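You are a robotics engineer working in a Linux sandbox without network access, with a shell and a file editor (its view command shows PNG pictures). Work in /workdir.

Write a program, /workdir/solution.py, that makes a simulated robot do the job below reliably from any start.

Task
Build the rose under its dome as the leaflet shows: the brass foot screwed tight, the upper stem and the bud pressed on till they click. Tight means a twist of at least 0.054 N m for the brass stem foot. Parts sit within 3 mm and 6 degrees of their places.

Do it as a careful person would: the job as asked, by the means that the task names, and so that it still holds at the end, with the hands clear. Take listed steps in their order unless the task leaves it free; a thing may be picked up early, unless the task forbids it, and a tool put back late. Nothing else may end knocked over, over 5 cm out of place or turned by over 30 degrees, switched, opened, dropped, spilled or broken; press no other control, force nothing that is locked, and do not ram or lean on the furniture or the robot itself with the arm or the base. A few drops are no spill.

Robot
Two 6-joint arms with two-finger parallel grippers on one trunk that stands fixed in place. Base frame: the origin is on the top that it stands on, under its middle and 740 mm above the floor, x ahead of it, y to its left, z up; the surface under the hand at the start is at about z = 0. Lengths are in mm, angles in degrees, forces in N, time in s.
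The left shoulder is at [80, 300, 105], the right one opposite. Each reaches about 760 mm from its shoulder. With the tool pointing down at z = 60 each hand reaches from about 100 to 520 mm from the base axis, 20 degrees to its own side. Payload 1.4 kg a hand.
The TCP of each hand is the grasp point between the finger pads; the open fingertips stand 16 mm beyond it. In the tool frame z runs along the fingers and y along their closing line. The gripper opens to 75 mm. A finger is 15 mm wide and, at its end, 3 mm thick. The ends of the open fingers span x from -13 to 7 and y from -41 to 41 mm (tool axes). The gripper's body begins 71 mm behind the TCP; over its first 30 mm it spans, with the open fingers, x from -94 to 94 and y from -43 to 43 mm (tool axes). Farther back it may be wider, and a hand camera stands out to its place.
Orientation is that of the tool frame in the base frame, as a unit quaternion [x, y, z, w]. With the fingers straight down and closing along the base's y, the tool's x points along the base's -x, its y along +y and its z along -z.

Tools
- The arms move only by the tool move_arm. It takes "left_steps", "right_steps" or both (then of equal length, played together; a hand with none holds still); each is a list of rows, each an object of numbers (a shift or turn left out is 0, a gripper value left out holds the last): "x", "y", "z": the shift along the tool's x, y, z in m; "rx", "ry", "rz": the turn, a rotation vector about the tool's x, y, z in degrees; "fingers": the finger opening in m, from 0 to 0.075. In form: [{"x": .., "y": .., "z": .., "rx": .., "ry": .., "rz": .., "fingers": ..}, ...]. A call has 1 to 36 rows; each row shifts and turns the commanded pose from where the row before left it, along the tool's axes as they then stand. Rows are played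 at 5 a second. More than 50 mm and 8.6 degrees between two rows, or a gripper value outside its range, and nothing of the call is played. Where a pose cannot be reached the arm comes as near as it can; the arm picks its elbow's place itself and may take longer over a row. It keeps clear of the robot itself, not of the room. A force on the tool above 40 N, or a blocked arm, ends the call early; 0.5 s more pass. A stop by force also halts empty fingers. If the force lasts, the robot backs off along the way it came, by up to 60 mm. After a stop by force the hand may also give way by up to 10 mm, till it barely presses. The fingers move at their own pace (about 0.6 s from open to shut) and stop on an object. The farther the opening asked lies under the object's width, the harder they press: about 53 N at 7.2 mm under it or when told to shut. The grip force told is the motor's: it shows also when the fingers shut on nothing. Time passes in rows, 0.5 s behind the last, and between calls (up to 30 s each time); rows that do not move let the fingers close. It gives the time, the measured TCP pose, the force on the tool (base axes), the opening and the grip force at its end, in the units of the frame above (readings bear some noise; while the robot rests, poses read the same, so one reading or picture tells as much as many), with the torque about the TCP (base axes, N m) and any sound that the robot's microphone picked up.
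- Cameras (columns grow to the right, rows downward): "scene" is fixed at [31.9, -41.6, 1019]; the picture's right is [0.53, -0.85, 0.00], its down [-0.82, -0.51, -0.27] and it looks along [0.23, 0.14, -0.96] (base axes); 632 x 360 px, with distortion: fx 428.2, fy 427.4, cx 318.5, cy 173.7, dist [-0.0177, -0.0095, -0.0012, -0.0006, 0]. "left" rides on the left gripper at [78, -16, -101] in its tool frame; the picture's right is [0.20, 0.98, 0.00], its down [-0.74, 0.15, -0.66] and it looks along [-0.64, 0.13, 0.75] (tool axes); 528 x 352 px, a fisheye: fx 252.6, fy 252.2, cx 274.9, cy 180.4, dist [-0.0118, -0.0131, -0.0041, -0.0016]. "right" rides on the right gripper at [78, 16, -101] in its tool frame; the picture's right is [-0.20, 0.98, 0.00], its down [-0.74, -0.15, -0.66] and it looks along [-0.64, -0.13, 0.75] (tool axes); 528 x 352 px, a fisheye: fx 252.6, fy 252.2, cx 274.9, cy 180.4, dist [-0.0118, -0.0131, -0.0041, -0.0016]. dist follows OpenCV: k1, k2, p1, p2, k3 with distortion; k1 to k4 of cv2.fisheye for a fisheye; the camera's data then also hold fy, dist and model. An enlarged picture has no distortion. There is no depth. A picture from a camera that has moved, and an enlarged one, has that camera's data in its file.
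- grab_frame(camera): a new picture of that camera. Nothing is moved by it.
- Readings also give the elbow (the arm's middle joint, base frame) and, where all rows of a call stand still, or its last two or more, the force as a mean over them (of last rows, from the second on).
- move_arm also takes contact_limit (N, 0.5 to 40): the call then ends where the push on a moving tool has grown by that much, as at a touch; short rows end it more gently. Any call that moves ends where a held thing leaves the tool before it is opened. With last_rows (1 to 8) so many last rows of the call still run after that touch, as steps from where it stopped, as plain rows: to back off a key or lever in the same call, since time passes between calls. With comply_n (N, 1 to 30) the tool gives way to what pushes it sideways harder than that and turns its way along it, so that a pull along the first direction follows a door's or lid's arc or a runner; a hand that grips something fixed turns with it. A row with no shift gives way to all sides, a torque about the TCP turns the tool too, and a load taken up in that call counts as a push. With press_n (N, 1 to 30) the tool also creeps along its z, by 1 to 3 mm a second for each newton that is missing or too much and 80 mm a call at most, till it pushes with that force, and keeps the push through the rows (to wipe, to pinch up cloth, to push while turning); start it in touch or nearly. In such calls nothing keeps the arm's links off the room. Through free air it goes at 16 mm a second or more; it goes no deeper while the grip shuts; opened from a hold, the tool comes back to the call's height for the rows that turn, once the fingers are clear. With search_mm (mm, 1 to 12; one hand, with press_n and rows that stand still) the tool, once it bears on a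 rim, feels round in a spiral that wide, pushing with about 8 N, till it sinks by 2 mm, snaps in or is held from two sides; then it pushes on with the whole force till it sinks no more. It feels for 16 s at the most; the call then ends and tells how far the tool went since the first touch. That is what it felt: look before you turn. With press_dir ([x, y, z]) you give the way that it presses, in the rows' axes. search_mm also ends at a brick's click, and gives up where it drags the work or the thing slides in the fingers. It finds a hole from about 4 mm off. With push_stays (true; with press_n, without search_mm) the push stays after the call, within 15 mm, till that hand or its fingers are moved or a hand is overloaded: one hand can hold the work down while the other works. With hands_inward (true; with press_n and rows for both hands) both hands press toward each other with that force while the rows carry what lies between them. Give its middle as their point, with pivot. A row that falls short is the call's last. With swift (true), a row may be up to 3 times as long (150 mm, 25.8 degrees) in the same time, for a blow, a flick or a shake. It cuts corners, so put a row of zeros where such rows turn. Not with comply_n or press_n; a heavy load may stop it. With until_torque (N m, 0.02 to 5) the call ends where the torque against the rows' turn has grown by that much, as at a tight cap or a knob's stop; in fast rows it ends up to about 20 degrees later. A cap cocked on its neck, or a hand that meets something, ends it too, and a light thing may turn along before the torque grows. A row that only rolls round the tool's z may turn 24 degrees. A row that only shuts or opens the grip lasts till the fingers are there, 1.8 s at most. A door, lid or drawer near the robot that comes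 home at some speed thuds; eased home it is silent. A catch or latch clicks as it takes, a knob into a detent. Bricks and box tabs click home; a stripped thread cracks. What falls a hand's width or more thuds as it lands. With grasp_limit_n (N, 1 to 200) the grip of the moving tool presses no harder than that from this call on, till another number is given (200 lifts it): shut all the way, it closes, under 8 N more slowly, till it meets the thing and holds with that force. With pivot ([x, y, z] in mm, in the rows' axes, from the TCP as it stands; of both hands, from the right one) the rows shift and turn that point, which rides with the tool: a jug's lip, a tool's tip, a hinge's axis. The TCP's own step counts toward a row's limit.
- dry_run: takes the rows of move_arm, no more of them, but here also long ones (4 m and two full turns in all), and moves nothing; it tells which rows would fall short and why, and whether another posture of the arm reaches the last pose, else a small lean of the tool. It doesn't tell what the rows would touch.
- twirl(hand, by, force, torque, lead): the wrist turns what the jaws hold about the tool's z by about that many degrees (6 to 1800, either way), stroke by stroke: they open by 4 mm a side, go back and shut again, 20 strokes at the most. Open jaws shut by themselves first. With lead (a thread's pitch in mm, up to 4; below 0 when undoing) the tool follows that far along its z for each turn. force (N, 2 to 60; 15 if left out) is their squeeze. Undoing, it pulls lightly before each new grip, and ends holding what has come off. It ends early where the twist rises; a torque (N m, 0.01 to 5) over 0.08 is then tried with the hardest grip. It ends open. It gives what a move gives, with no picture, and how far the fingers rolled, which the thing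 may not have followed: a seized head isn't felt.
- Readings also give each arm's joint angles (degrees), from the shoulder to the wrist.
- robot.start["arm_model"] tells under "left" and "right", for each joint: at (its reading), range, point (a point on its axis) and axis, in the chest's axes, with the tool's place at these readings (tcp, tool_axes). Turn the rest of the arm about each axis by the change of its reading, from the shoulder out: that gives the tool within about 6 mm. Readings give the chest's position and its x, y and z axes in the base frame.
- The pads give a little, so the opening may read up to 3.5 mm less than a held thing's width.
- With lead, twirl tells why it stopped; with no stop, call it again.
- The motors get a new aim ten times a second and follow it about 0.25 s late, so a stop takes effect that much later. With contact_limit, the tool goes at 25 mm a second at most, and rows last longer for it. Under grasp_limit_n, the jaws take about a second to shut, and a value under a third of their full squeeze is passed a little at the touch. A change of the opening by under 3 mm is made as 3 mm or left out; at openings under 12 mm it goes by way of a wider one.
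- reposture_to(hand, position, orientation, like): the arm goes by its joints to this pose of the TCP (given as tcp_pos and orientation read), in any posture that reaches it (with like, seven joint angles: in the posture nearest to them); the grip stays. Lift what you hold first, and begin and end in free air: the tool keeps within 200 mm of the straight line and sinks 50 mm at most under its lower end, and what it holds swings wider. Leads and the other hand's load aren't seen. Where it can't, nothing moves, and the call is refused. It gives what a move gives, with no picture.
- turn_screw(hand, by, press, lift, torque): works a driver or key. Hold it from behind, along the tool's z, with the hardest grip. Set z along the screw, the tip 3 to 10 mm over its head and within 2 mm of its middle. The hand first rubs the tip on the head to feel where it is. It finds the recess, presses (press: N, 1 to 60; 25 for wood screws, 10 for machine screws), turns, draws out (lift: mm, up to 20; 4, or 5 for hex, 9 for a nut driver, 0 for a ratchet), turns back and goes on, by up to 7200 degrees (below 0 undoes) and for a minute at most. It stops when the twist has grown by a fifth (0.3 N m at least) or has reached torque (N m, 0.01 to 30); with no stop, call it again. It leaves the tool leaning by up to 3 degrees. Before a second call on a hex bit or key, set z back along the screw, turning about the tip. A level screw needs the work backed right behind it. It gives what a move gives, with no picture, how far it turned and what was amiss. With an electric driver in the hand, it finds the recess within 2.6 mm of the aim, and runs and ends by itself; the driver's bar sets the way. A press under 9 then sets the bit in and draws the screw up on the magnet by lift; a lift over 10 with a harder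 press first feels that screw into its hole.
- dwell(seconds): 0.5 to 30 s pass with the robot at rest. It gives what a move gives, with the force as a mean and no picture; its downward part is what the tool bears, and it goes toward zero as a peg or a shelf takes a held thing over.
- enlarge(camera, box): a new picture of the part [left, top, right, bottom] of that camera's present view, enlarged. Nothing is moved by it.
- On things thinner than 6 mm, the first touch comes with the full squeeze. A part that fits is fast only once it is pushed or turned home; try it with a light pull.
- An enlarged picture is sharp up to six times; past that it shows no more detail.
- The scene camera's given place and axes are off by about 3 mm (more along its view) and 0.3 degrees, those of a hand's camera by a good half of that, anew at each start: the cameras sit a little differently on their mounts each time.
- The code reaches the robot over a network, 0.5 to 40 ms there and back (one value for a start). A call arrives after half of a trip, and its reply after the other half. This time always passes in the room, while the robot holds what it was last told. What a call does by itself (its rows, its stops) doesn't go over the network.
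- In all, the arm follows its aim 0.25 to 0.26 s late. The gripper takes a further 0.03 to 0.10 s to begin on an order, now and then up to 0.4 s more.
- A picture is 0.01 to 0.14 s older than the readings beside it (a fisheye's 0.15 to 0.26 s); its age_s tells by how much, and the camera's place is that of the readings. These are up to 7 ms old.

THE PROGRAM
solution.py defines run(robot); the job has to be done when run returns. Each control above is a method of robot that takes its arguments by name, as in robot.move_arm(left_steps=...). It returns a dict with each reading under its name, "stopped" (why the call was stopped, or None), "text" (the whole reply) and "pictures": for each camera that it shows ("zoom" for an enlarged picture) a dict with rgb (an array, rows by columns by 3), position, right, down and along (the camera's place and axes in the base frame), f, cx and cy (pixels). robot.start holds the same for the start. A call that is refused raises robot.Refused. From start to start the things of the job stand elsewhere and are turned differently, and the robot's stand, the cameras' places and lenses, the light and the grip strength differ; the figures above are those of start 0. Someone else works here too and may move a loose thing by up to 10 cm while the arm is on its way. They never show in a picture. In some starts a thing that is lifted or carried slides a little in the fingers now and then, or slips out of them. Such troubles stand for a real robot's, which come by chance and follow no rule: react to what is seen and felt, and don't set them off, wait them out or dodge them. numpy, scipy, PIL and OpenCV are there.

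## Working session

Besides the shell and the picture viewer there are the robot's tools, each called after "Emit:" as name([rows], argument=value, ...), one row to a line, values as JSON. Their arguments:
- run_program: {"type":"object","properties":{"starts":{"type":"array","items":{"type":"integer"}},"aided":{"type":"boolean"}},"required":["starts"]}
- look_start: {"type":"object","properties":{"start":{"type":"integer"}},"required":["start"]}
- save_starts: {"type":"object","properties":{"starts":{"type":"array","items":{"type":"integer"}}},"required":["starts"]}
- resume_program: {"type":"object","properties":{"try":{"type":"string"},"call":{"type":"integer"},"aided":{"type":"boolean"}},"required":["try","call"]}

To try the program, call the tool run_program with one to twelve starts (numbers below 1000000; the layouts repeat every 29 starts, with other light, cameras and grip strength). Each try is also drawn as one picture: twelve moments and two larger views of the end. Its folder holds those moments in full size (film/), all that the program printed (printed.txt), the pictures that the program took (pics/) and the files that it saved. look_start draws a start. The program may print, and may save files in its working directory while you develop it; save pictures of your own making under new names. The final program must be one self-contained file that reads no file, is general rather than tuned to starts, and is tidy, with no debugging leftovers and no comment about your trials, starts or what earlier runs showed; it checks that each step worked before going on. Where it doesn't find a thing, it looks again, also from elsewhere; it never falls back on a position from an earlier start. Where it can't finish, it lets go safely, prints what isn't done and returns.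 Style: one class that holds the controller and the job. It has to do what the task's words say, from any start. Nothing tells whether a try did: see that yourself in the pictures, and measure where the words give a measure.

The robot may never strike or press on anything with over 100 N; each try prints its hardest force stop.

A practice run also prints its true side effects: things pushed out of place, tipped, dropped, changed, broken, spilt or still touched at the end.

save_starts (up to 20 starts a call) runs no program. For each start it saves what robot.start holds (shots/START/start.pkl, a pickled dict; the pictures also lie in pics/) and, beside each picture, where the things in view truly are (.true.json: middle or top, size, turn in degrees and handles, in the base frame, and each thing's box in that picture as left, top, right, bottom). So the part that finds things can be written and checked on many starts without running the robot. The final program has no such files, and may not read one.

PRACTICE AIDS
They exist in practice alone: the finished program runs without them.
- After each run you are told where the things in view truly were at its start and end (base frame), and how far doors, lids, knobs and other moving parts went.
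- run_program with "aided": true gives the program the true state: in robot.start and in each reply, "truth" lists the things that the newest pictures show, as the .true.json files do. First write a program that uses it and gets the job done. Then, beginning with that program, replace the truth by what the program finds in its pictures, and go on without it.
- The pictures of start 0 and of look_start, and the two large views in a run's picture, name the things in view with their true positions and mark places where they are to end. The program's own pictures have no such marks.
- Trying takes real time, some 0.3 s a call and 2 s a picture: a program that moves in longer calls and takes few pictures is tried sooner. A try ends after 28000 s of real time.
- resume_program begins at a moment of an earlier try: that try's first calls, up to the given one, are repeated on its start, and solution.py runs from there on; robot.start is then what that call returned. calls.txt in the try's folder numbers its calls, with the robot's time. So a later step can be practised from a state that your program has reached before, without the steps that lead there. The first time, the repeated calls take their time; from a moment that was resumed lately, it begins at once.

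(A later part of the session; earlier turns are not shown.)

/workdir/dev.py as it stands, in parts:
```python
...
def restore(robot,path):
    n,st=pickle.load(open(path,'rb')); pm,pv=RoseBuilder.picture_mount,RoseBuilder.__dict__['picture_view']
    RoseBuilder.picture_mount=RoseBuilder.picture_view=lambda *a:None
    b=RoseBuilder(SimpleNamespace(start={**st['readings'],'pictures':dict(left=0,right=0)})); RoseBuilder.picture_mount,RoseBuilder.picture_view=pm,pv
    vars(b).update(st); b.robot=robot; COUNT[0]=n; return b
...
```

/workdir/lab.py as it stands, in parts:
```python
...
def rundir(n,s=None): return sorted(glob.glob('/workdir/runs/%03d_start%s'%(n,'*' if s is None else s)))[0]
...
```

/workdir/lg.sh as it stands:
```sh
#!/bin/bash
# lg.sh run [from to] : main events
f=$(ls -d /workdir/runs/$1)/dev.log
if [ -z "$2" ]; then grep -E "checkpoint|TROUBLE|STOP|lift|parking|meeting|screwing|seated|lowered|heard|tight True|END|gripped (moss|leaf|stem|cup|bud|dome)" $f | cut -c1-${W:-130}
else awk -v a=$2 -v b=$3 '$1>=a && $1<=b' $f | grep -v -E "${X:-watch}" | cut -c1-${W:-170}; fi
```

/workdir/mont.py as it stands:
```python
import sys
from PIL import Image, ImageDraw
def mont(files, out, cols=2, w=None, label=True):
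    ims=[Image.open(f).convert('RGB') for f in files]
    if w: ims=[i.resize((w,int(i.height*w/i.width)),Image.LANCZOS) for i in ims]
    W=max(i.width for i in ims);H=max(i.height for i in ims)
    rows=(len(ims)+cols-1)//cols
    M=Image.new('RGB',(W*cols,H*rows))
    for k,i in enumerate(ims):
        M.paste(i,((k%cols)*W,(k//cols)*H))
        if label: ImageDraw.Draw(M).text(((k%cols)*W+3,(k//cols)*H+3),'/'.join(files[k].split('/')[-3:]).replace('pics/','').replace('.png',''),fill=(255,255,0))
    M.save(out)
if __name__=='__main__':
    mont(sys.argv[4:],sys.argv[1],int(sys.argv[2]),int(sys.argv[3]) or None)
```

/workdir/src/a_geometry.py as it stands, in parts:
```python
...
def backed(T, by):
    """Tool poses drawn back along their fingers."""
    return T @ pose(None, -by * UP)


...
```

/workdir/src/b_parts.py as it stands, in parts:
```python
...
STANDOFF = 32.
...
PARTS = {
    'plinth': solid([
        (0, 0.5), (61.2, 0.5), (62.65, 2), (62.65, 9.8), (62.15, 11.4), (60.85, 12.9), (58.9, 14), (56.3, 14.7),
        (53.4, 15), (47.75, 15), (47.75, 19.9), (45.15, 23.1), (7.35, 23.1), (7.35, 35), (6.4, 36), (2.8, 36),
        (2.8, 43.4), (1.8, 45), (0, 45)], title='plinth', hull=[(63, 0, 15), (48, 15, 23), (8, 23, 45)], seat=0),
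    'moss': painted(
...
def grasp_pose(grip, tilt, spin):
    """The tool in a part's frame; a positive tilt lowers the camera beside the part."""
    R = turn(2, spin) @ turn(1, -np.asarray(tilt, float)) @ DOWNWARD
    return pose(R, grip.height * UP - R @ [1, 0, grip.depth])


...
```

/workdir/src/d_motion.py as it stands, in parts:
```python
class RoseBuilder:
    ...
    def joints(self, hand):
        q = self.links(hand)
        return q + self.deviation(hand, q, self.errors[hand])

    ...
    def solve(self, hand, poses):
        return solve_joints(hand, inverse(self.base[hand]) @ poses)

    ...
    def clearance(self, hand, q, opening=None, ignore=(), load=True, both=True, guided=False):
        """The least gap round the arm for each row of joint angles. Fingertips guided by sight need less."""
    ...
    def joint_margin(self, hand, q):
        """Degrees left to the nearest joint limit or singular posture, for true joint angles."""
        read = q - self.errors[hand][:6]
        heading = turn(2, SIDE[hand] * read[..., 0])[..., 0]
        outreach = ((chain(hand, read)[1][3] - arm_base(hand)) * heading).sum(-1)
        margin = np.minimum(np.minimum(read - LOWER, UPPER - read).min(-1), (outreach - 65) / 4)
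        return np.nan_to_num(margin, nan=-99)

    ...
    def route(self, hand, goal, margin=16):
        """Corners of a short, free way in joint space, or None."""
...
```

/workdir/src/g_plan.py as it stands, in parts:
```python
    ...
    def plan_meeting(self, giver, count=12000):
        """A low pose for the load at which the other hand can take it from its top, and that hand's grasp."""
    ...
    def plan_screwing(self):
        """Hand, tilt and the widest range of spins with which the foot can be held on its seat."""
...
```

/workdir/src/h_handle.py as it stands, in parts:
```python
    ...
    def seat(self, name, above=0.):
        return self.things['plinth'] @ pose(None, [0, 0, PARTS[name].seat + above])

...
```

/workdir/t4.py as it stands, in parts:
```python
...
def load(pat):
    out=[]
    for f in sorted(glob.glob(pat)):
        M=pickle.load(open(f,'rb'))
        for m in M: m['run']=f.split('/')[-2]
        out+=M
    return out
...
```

```bash
cd /workdir; cat >> lab.py <<'EOF'
def state(n,s,call):
    """the builder as it was at the last picture up to a call"""
    d=rundir(n,s); cps=sorted((pickle.load(open(f,'rb'))[0],f) for f in glob.glob(d+'/cp_*.pk'))
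    b=restore(None,([f for c,f in cps if c<=call] or [cps[0][1]])[-1])
    for f in sorted(glob.glob(d+'/view*.pk')):
        if int(f[-7:-3])<=call:
            v=pickle.load(open(f,'rb')); h=v['hand']; b.read[h]=v['links']; b.aim[h]=v['links']; b.readings[h+'_grip_width']=v['opening']
            b.things,b.held,b.built=v['things'],v['held'],v['built']
    return b
EOF
cat > tmp/r1.py <<'EOF'
exec(open('/workdir/lab.py').read())
b=state(43,29,241); h='right'
print(b.joints(h),b.joints('left'),b.clearance(h,b.joints(h)[None]),b.joint_margin(h,b.joints(h)))
for k in range(6):
    giving,grasp=b.plan_meeting(h); q=b.solve(h,giving); t=time.time(); w=b.route(h,q)
    print(q,b.clearance(h,q[None]),b.joint_margin(h,q),None if w is None else len(w),time.time()-t)
print(b.clearance(h,b.joints(h)+np.array([[0,-a,c,0,0,0] for a, c in ((2,0),(5, 0), (12, 0), (12, -8), (24, 0), (24, 12), (35, 8))])))
print({n:T[:3,3] for n,T in b.things.items()})
b=state(43,29,403)
hand,tilt,low,high=b.plan_screwing(); q=b.solve(hand,backed(b.seat('foot')@grasp_pose(PARTS['foot'].grip,tilt,high),STANDOFF))
print(b.joints(h),q,b.clearance(h,np.array([b.joints(h),q])),b.joint_margin(h,q))
for k in range(6):
    t=time.time(); w=b.route(h,q); print(None if w is None else len(w),time.time()-t)
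EOF
python tmp/r1.py
```

```text
[ 66.65  41.53  68.69  75.58 115.4  -95.27] [ -0.21 -21.55  79.34  78.82  89.   -52.93] [14.14] 13.303885346766535
[  4.19   9.91 125.87  63.82  36.03  84.3 ] [35.2] 20.72142872658422 None 11.159632682800293
[ 10.46  15.44 131.37  62.46  32.5   63.46] [15.28] 17.191693923753025 None 9.672595977783203
[ 12.02  -2.01 132.77  36.56  32.02  86.75] [22.] 16.715217845423485 None 9.894139766693115
[ 11.41  28.8  130.4  -42.95  34.36  99.1 ] [7.3] 19.053856726752393 5 3.6886279582977295
[  1.52  -9.4  146.18  46.63  30.02  60.97] [50.66] 11.842261029165485 4 2.515331268310547
[ -6.69  18.49 131.63  64.34  35.94  31.05] [12.63] 20.635073936315962 5 2.751338481903076
[15.73 17.21 16.58 56.08 54.75 -4.01 59.69]
{'plinth': array([212.33,   7.5 ,   7.37]), 'dome': array([362.45, -35.11,   8.88]), 'cup': array([329.61, 135.09,  18.64]), 'leaf': array([252.45, 358.5 ,   9.46]), 'bud': array([428.12, 237.04,  13.58]), 'stem': array([ 324.83, -153.3 ,   15.81]), 'moss': array([212.41,   7.49,  30.47])}
[60.51 25.01 79.27 76.4  88.93 20.1 ] [  70.34   11.27   98.25   70.87   88.76 -109.67] [10.09 10.1 ] 7.926088457771229
None 7.669759750366211
4 1.6660857200622559
None 7.666682243347168
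None 7.314241170883179
None 7.518918514251709
None 7.309887170791626
```

```bash
cd /workdir; for s in 29 33 36 41; do echo == $s; grep -E "inspect|furniture" runs/043_start$s/dev.log | uniq | cut -c1-120| head -12; grep calibration runs/043_start$s/dev.log | tail -1; done; W=150 ./lg.sh 043_start29 1186 1215
```

```text
== 29
 59   166 furniture [292. 104.   0.] 0.50 [476. 118.   0.] 0.68
115   291 inspect cup left q 0.57 like 0.81 shown 1.00 [328.82 136.88  18.78] tilt 8.33 shift [-11.18  10.88  -2.22] tur
124   314 inspect moss left q 0.53 like 0.86 shown 0.96 [218.88 241.37   9.74] tilt 0.44 shift [ -1.12   1.37 -11.26] tu
124   314 inspect moss right q 0.53 like 0.86 shown 0.96 [218.88 241.37   9.74] tilt 0.44 shift [ -1.12   1.37 -11.26] t
133   340 inspect leaf left q 0.68 like 0.86 shown 1.00 [252.54 358.51   9.46] tilt 1.05 shift [ -1.46   0.51 -11.54] tu
139   353 inspect bud left q 0.53 like 0.73 shown 1.00 [427.81 236.27  13.6 ] tilt 2.32 shift [-12.19   2.27   1.6 ] tur
148   376 inspect stem right q 0.69 like 0.75 shown 1.00 [ 324.83 -153.3    15.81] tilt 85.01 shift [16.83  6.7  -5.19] 
162   408 inspect foot left q 0.58 like 0.78 shown 1.00 [332.25  52.04  20.75] tilt 98.03 shift [-13.75   6.04  -0.25] t
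1196  2481 inspect leaf left q 0.58 like 0.85 shown 0.91 [251.55 285.22   8.53] tilt 1.45 shift [ -0.45  -0.78 -12.47] t
  99   258 calibration 14 spots 1 cost 26.97 max 2.47 [-1.46 -2.01  1.97] [0.88 1.31 0.4 ] [213.18   5.77]
== 33
 57   150 furniture [338. -50.   0.] 0.56 [ 504. -120.    0.] 0.54
116   290 inspect moss left q 0.57 like 0.92 shown 1.00 [264.27  85.21   8.31] tilt 1.01 shift [  0.27  -0.79 -12.69] tu
121   300 inspect cup left q 0.56 like 0.88 shown 1.00 [395.46  74.92  10.17] tilt 7.82 shift [-10.54   4.92 -10.83] tur
127   313 inspect leaf left q 0.60 like 0.92 shown 1.00 [300.7  204.46   8.83] tilt 1.60 shift [ -1.3    0.46 -12.17] tu
132   326 inspect bud left q 0.50 like 0.73 shown 1.00 [474.59 147.16   9.48] tilt 3.67 shift [-11.41   1.16  -2.52] tur
144   352 inspect stem right q 0.74 like 0.74 shown 1.00 [180.13 -83.79   7.73] tilt 85.96 shift [  0.13 -21.79  -4.27] 
154   367 inspect foot right q 0.62 like 0.72 shown 1.00 [ 292.47 -162.94   20.24] tilt 98.20 shift [  4.47 -20.94  -0.7
 104   263 calibration 16 spots 1 cost 22.00 max 2.39 [ 2.6  -1.51 -0.84] [ 1.38  1.75 -4.32] [308.98 -49.46]
== 36
 56   148 furniture [340. -50.   0.] 0.52 [528. -86.   0.] 0.70
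123   300 inspect cup left q 0.67 like 0.88 shown 1.00 [360.3   60.7    9.71] tilt 3.55 shift [ -9.7    2.7  -11.29] tur
129   310 inspect moss left q 0.60 like 0.91 shown 1.00 [264.98  81.85   7.6 ] tilt 1.18 shift [  0.98  -2.15 -13.4 ] tu
134   322 inspect bud left q 0.48 like 0.77 shown 1.00 [381.02 250.52   7.15] tilt 3.16 shift [ -6.98  -1.48 -13.85] tur
138   332 inspect leaf left q 0.57 like 0.90 shown 1.00 [480.5  166.54   1.21] tilt 28.64 shift [ -1.5   -3.46 -10.79] t
152   362 inspect foot right q 0.79 like 0.84 shown 1.00 [428.89   1.02  19.04] tilt 97.44 shift [12.89  9.02 -1.96] tur
170   401 inspect stem right q 0.68 like 0.82 shown 1.00 [ 160.66 -191.71    6.88] tilt 85.45 shift [-15.34 -13.71  -5.1
170   401 inspect stem left q 0.68 like 0.82 shown 1.00 [ 160.66 -191.71    6.88] tilt 85.45 shift [-15.34 -13.71  -5.12
347   769 inspect foot left q 0.77 like 0.82 shown 1.00 [253.48 124.79   9.8 ] tilt 0.62 shift [ -4.52   0.79 -11.2 ] tu
355   790 inspect foot right q 0.16 like 0.07 shown 1.00 [ 291.97 -197.4    15.85] tilt 119.40 shift [ -8.03 -41.4   -5.
383   839 inspect foot left q 0.73 like 0.83 shown 1.00 [253.22 125.05   8.69] tilt 0.40 shift [ -2.78   1.05 -12.31] tu
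408   879 inspect foot left q 0.66 like 0.78 shown 1.00 [252.81 126.01   8.72] tilt 0.42 shift [ -5.19   4.01 -12.28] tu
 107   263 calibration 15 spots 1 cost 18.42 max 1.22 [ 1.24  3.28 -3.44] [-0.13  0.37  3.49] [310.22 -51.  ]
== 41
 61   160 furniture [334. -32.   0.] 0.53 [518. -48.   0.] 0.58
118   290 inspect cup left q 0.78 like 0.90 shown 1.00 [371.5  102.1    8.63] tilt 2.56 shift [-10.5    2.1  -12.37] tur
124   300 inspect moss left q 0.58 like 0.92 shown 1.00 [261.76 102.84   7.83] tilt 1.67 shift [ -0.24  -1.16 -13.17] tu
128   309 inspect leaf left q 0.72 like 0.95 shown 0.95 [320.09 217.1    9.15] tilt 0.40 shift [  0.09  -0.9  -11.85] tu
132   318 inspect bud left q 0.77 like 0.87 shown 0.94 [408.13 340.25  41.23] tilt 177.96 shift [ 2.13  2.25 29.23] turn
152   361 inspect stem right q 0.78 like 0.85 shown 1.00 [ 162.16 -218.03    6.4 ] tilt 80.93 shift [-19.84  -4.03  -5.6
152   361 inspect stem left q 0.78 like 0.85 shown 1.00 [ 162.16 -218.03    6.4 ] tilt 80.93 shift [-19.84  -4.03  -5.6 
168   397 inspect foot right q 0.74 like 0.82 shown 1.00 [416.33 -49.17  19.21] tilt 96.49 shift [ 0.33 12.83 -1.79] tur
 105   258 calibration 16 spots 1 cost 17.88 max 2.86 [-0.59  0.06  2.04] [-3.56  0.89  2.21] [304.15 -31.62]
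1187  2460 lift leaf left tilt 6 score 14.18 direct True
1191  2473 measure leaf left NONE [252.45 358.5    9.46]
1191  2473 TROUBLE the leaf trio is not where it was
1192  2473 blob [252. 286.] 0.58
1196  2481 inspect leaf left q 0.58 like 0.85 shown 0.91 [251.55 285.22   8.53] tilt 1.45 shift [ -0.45  -0.78 -12.47] turn 1.45
1196  2481 inspect leaf left q 0.58 like 0.85 shown 0.91 [251.55 285.22   8.53] tilt 1.45 shift [ -0.45  -0.78 -12.47] turn 1.45
1196  2481 lift leaf left tilt 6 score 14.18 direct True
1199  2489 measure leaf left q 0.49 like 0.94 shown 0.68 [251.86 285.6    9.55] tilt 0.63 shift [0.22 0.47 1.03] turn 0.63
1201  2492 measure leaf left q 0.44 like 0.90 shown 0.53 [251.72 285.91   9.87] tilt 0.46 shift [-0.14  0.31  0.32] turn 0.97
1214  2522 gripped leaf left 13.20 miss [ 1.76 -1.5   1.2 ]
```

```bash
cd /workdir/runs; python /workdir/mont.py /workdir/tmp/m1.png 4 400 043_start29/v0115* 043_start29/v0139* 043_start33/v0121* 043_start33/v0132* 043_start29/v14[34]*cup*; W=150 ../lg.sh 043_start29 1432 1450;  W=150 ../lg.sh 043_start29 1508 1523
```

```text
1432  2961 lift cup left tilt 18 score 26.99 direct True
1438  2973 measure cup left q 0.56 like 0.92 shown 1.00 [325.31 131.4   15.77] tilt 4.74 shift [-4.3  -3.69 -2.87] turn 4.74
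1440  2976 measure cup left q 0.51 like 0.92 shown 1.00 [326.69 132.95  14.62] tilt 4.73 shift [ 1.38  1.55 -1.15] turn 0.66
1445  2988 gripped cup left 58.00 miss [ 0.38 -0.47  0.41]
1447  2992 load cup left q 0.55 like 0.93 shown 1.00 [327.46 131.95  54.54] tilt 4.46 shift [ 0.79 -1.08 -1.9 ] turn 0.77
1508  3112 lift bud left tilt 18 score 20.26 direct True
1511  3118 measure bud left q 0.50 like 0.83 shown 1.00 [423.38 234.31  14.42] tilt 3.02 shift [-4.75 -2.73  0.85] turn 3.02
1513  3122 measure bud left q 0.45 like 0.83 shown 1.00 [424.14 236.17  12.84] tilt 2.52 shift [ 0.77  1.85 -1.59] turn 0.56
1521  3140 gripped bud left 35.60 miss [-0.01 -0.56  0.37]
1523  3144 load bud left q 0.54 like 0.85 shown 0.79 [424.23 236.05  53.46] tilt 3.08 shift [ 1.21 -0.61 -1.47] turn 0.73
```

View /workdir/tmp/m1.png

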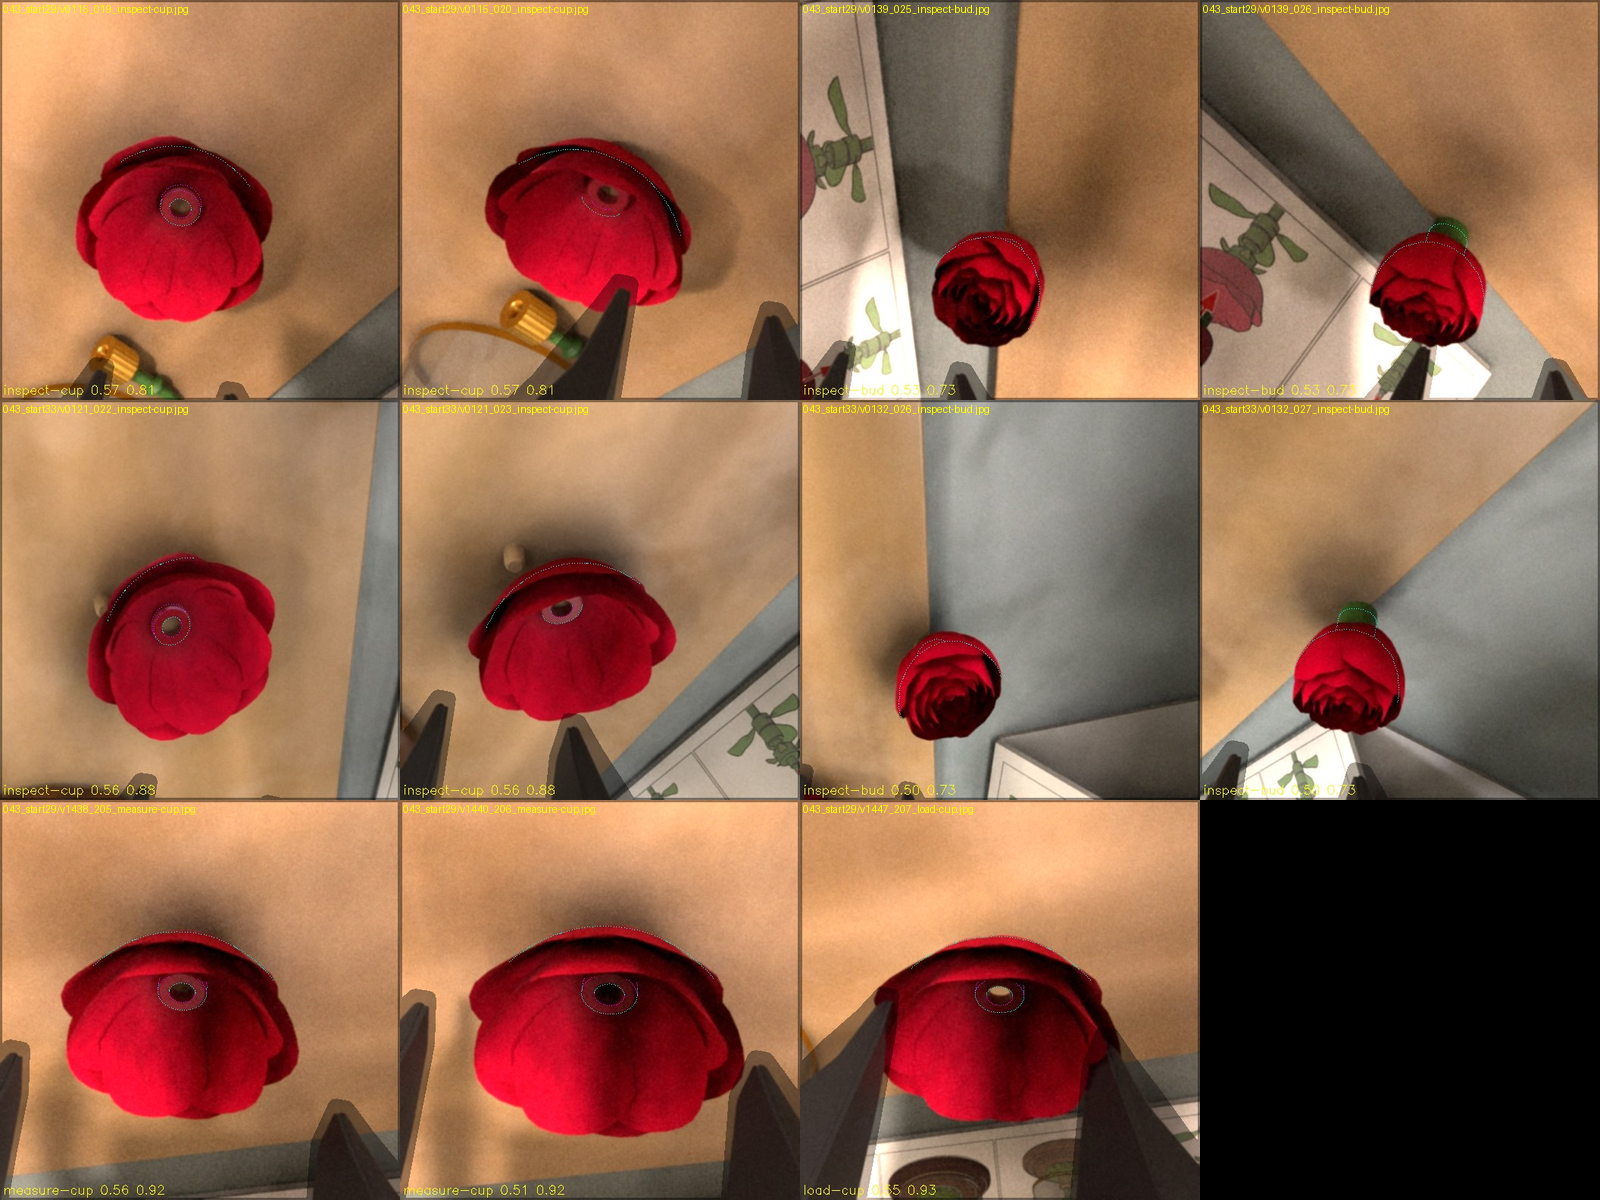

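```bash
cd /workdir/runs; grep -h "lift cup" 043_start*/dev.log 040*/dev.log; python /workdir/mont.py /workdir/tmp/m1.png 4 400 043_start41/v1211* 043_start41/v1220* 043_start41/v1227* $(ls 043_start41/v13[3-4]*load* | tail -1) $(for s in 33 36; do ls 043_start$s/*load-cup* | head -1; done) $(ls 040*/*load-cup* | head -1) 043_start41/v1398*
```

```text
1432  2961 lift cup left tilt 18 score 26.99 direct True
1156  2370 lift cup right tilt 18 score 27.58 direct True
837  1806 lift cup right tilt 18 score 27.40 direct True
1203  2471 lift cup left tilt 24 score 29.53 direct True
1373  2816 lift cup right tilt 18 score 18.64 direct True
781  1728 lift cup left tilt 18 score 29.04 direct Truels: cannot access '043_start41/v13[3-4]*load*': No such file or directory
```

View /workdir/tmp/m1.png

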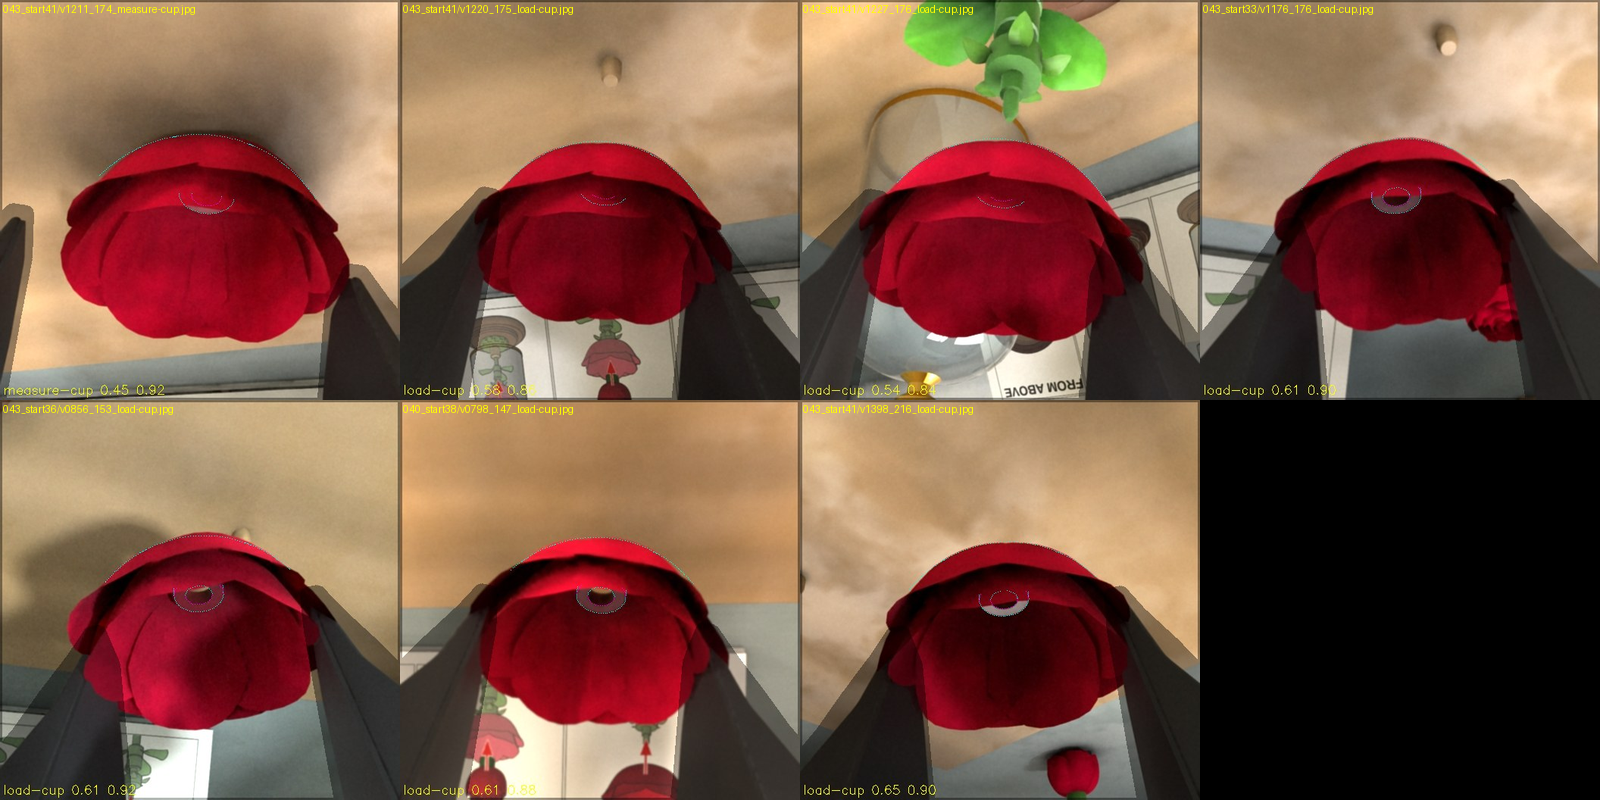

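```bash
cd /workdir; ls; wc -l src/*
```

```text
base.py
build.py
dev.py
ed.py
exp.py
fit.py
ins.py
lab.py
lg.sh
mont.py
off.py
pics
runs
see.py
shots
solution.py
src
start0
t1.py
t2.py
t3.py
t4.py
t5.py
t6.py
tmp
views.py
vis.py
x1.py
x10.py
x11.py
x12.py
x2.py
x3.py
x4.py
x5.py
x6.py
x7.py
x8.py
x9.py
xl.py
   267 src/a_geometry.py
   143 src/b_parts.py
   365 src/c_vision.py
   366 src/d_motion.py
   249 src/e_look.py
   167 src/f_find.py
   126 src/g_plan.py
   271 src/h_handle.py
   107 src/i_job.py
  2061 total
```

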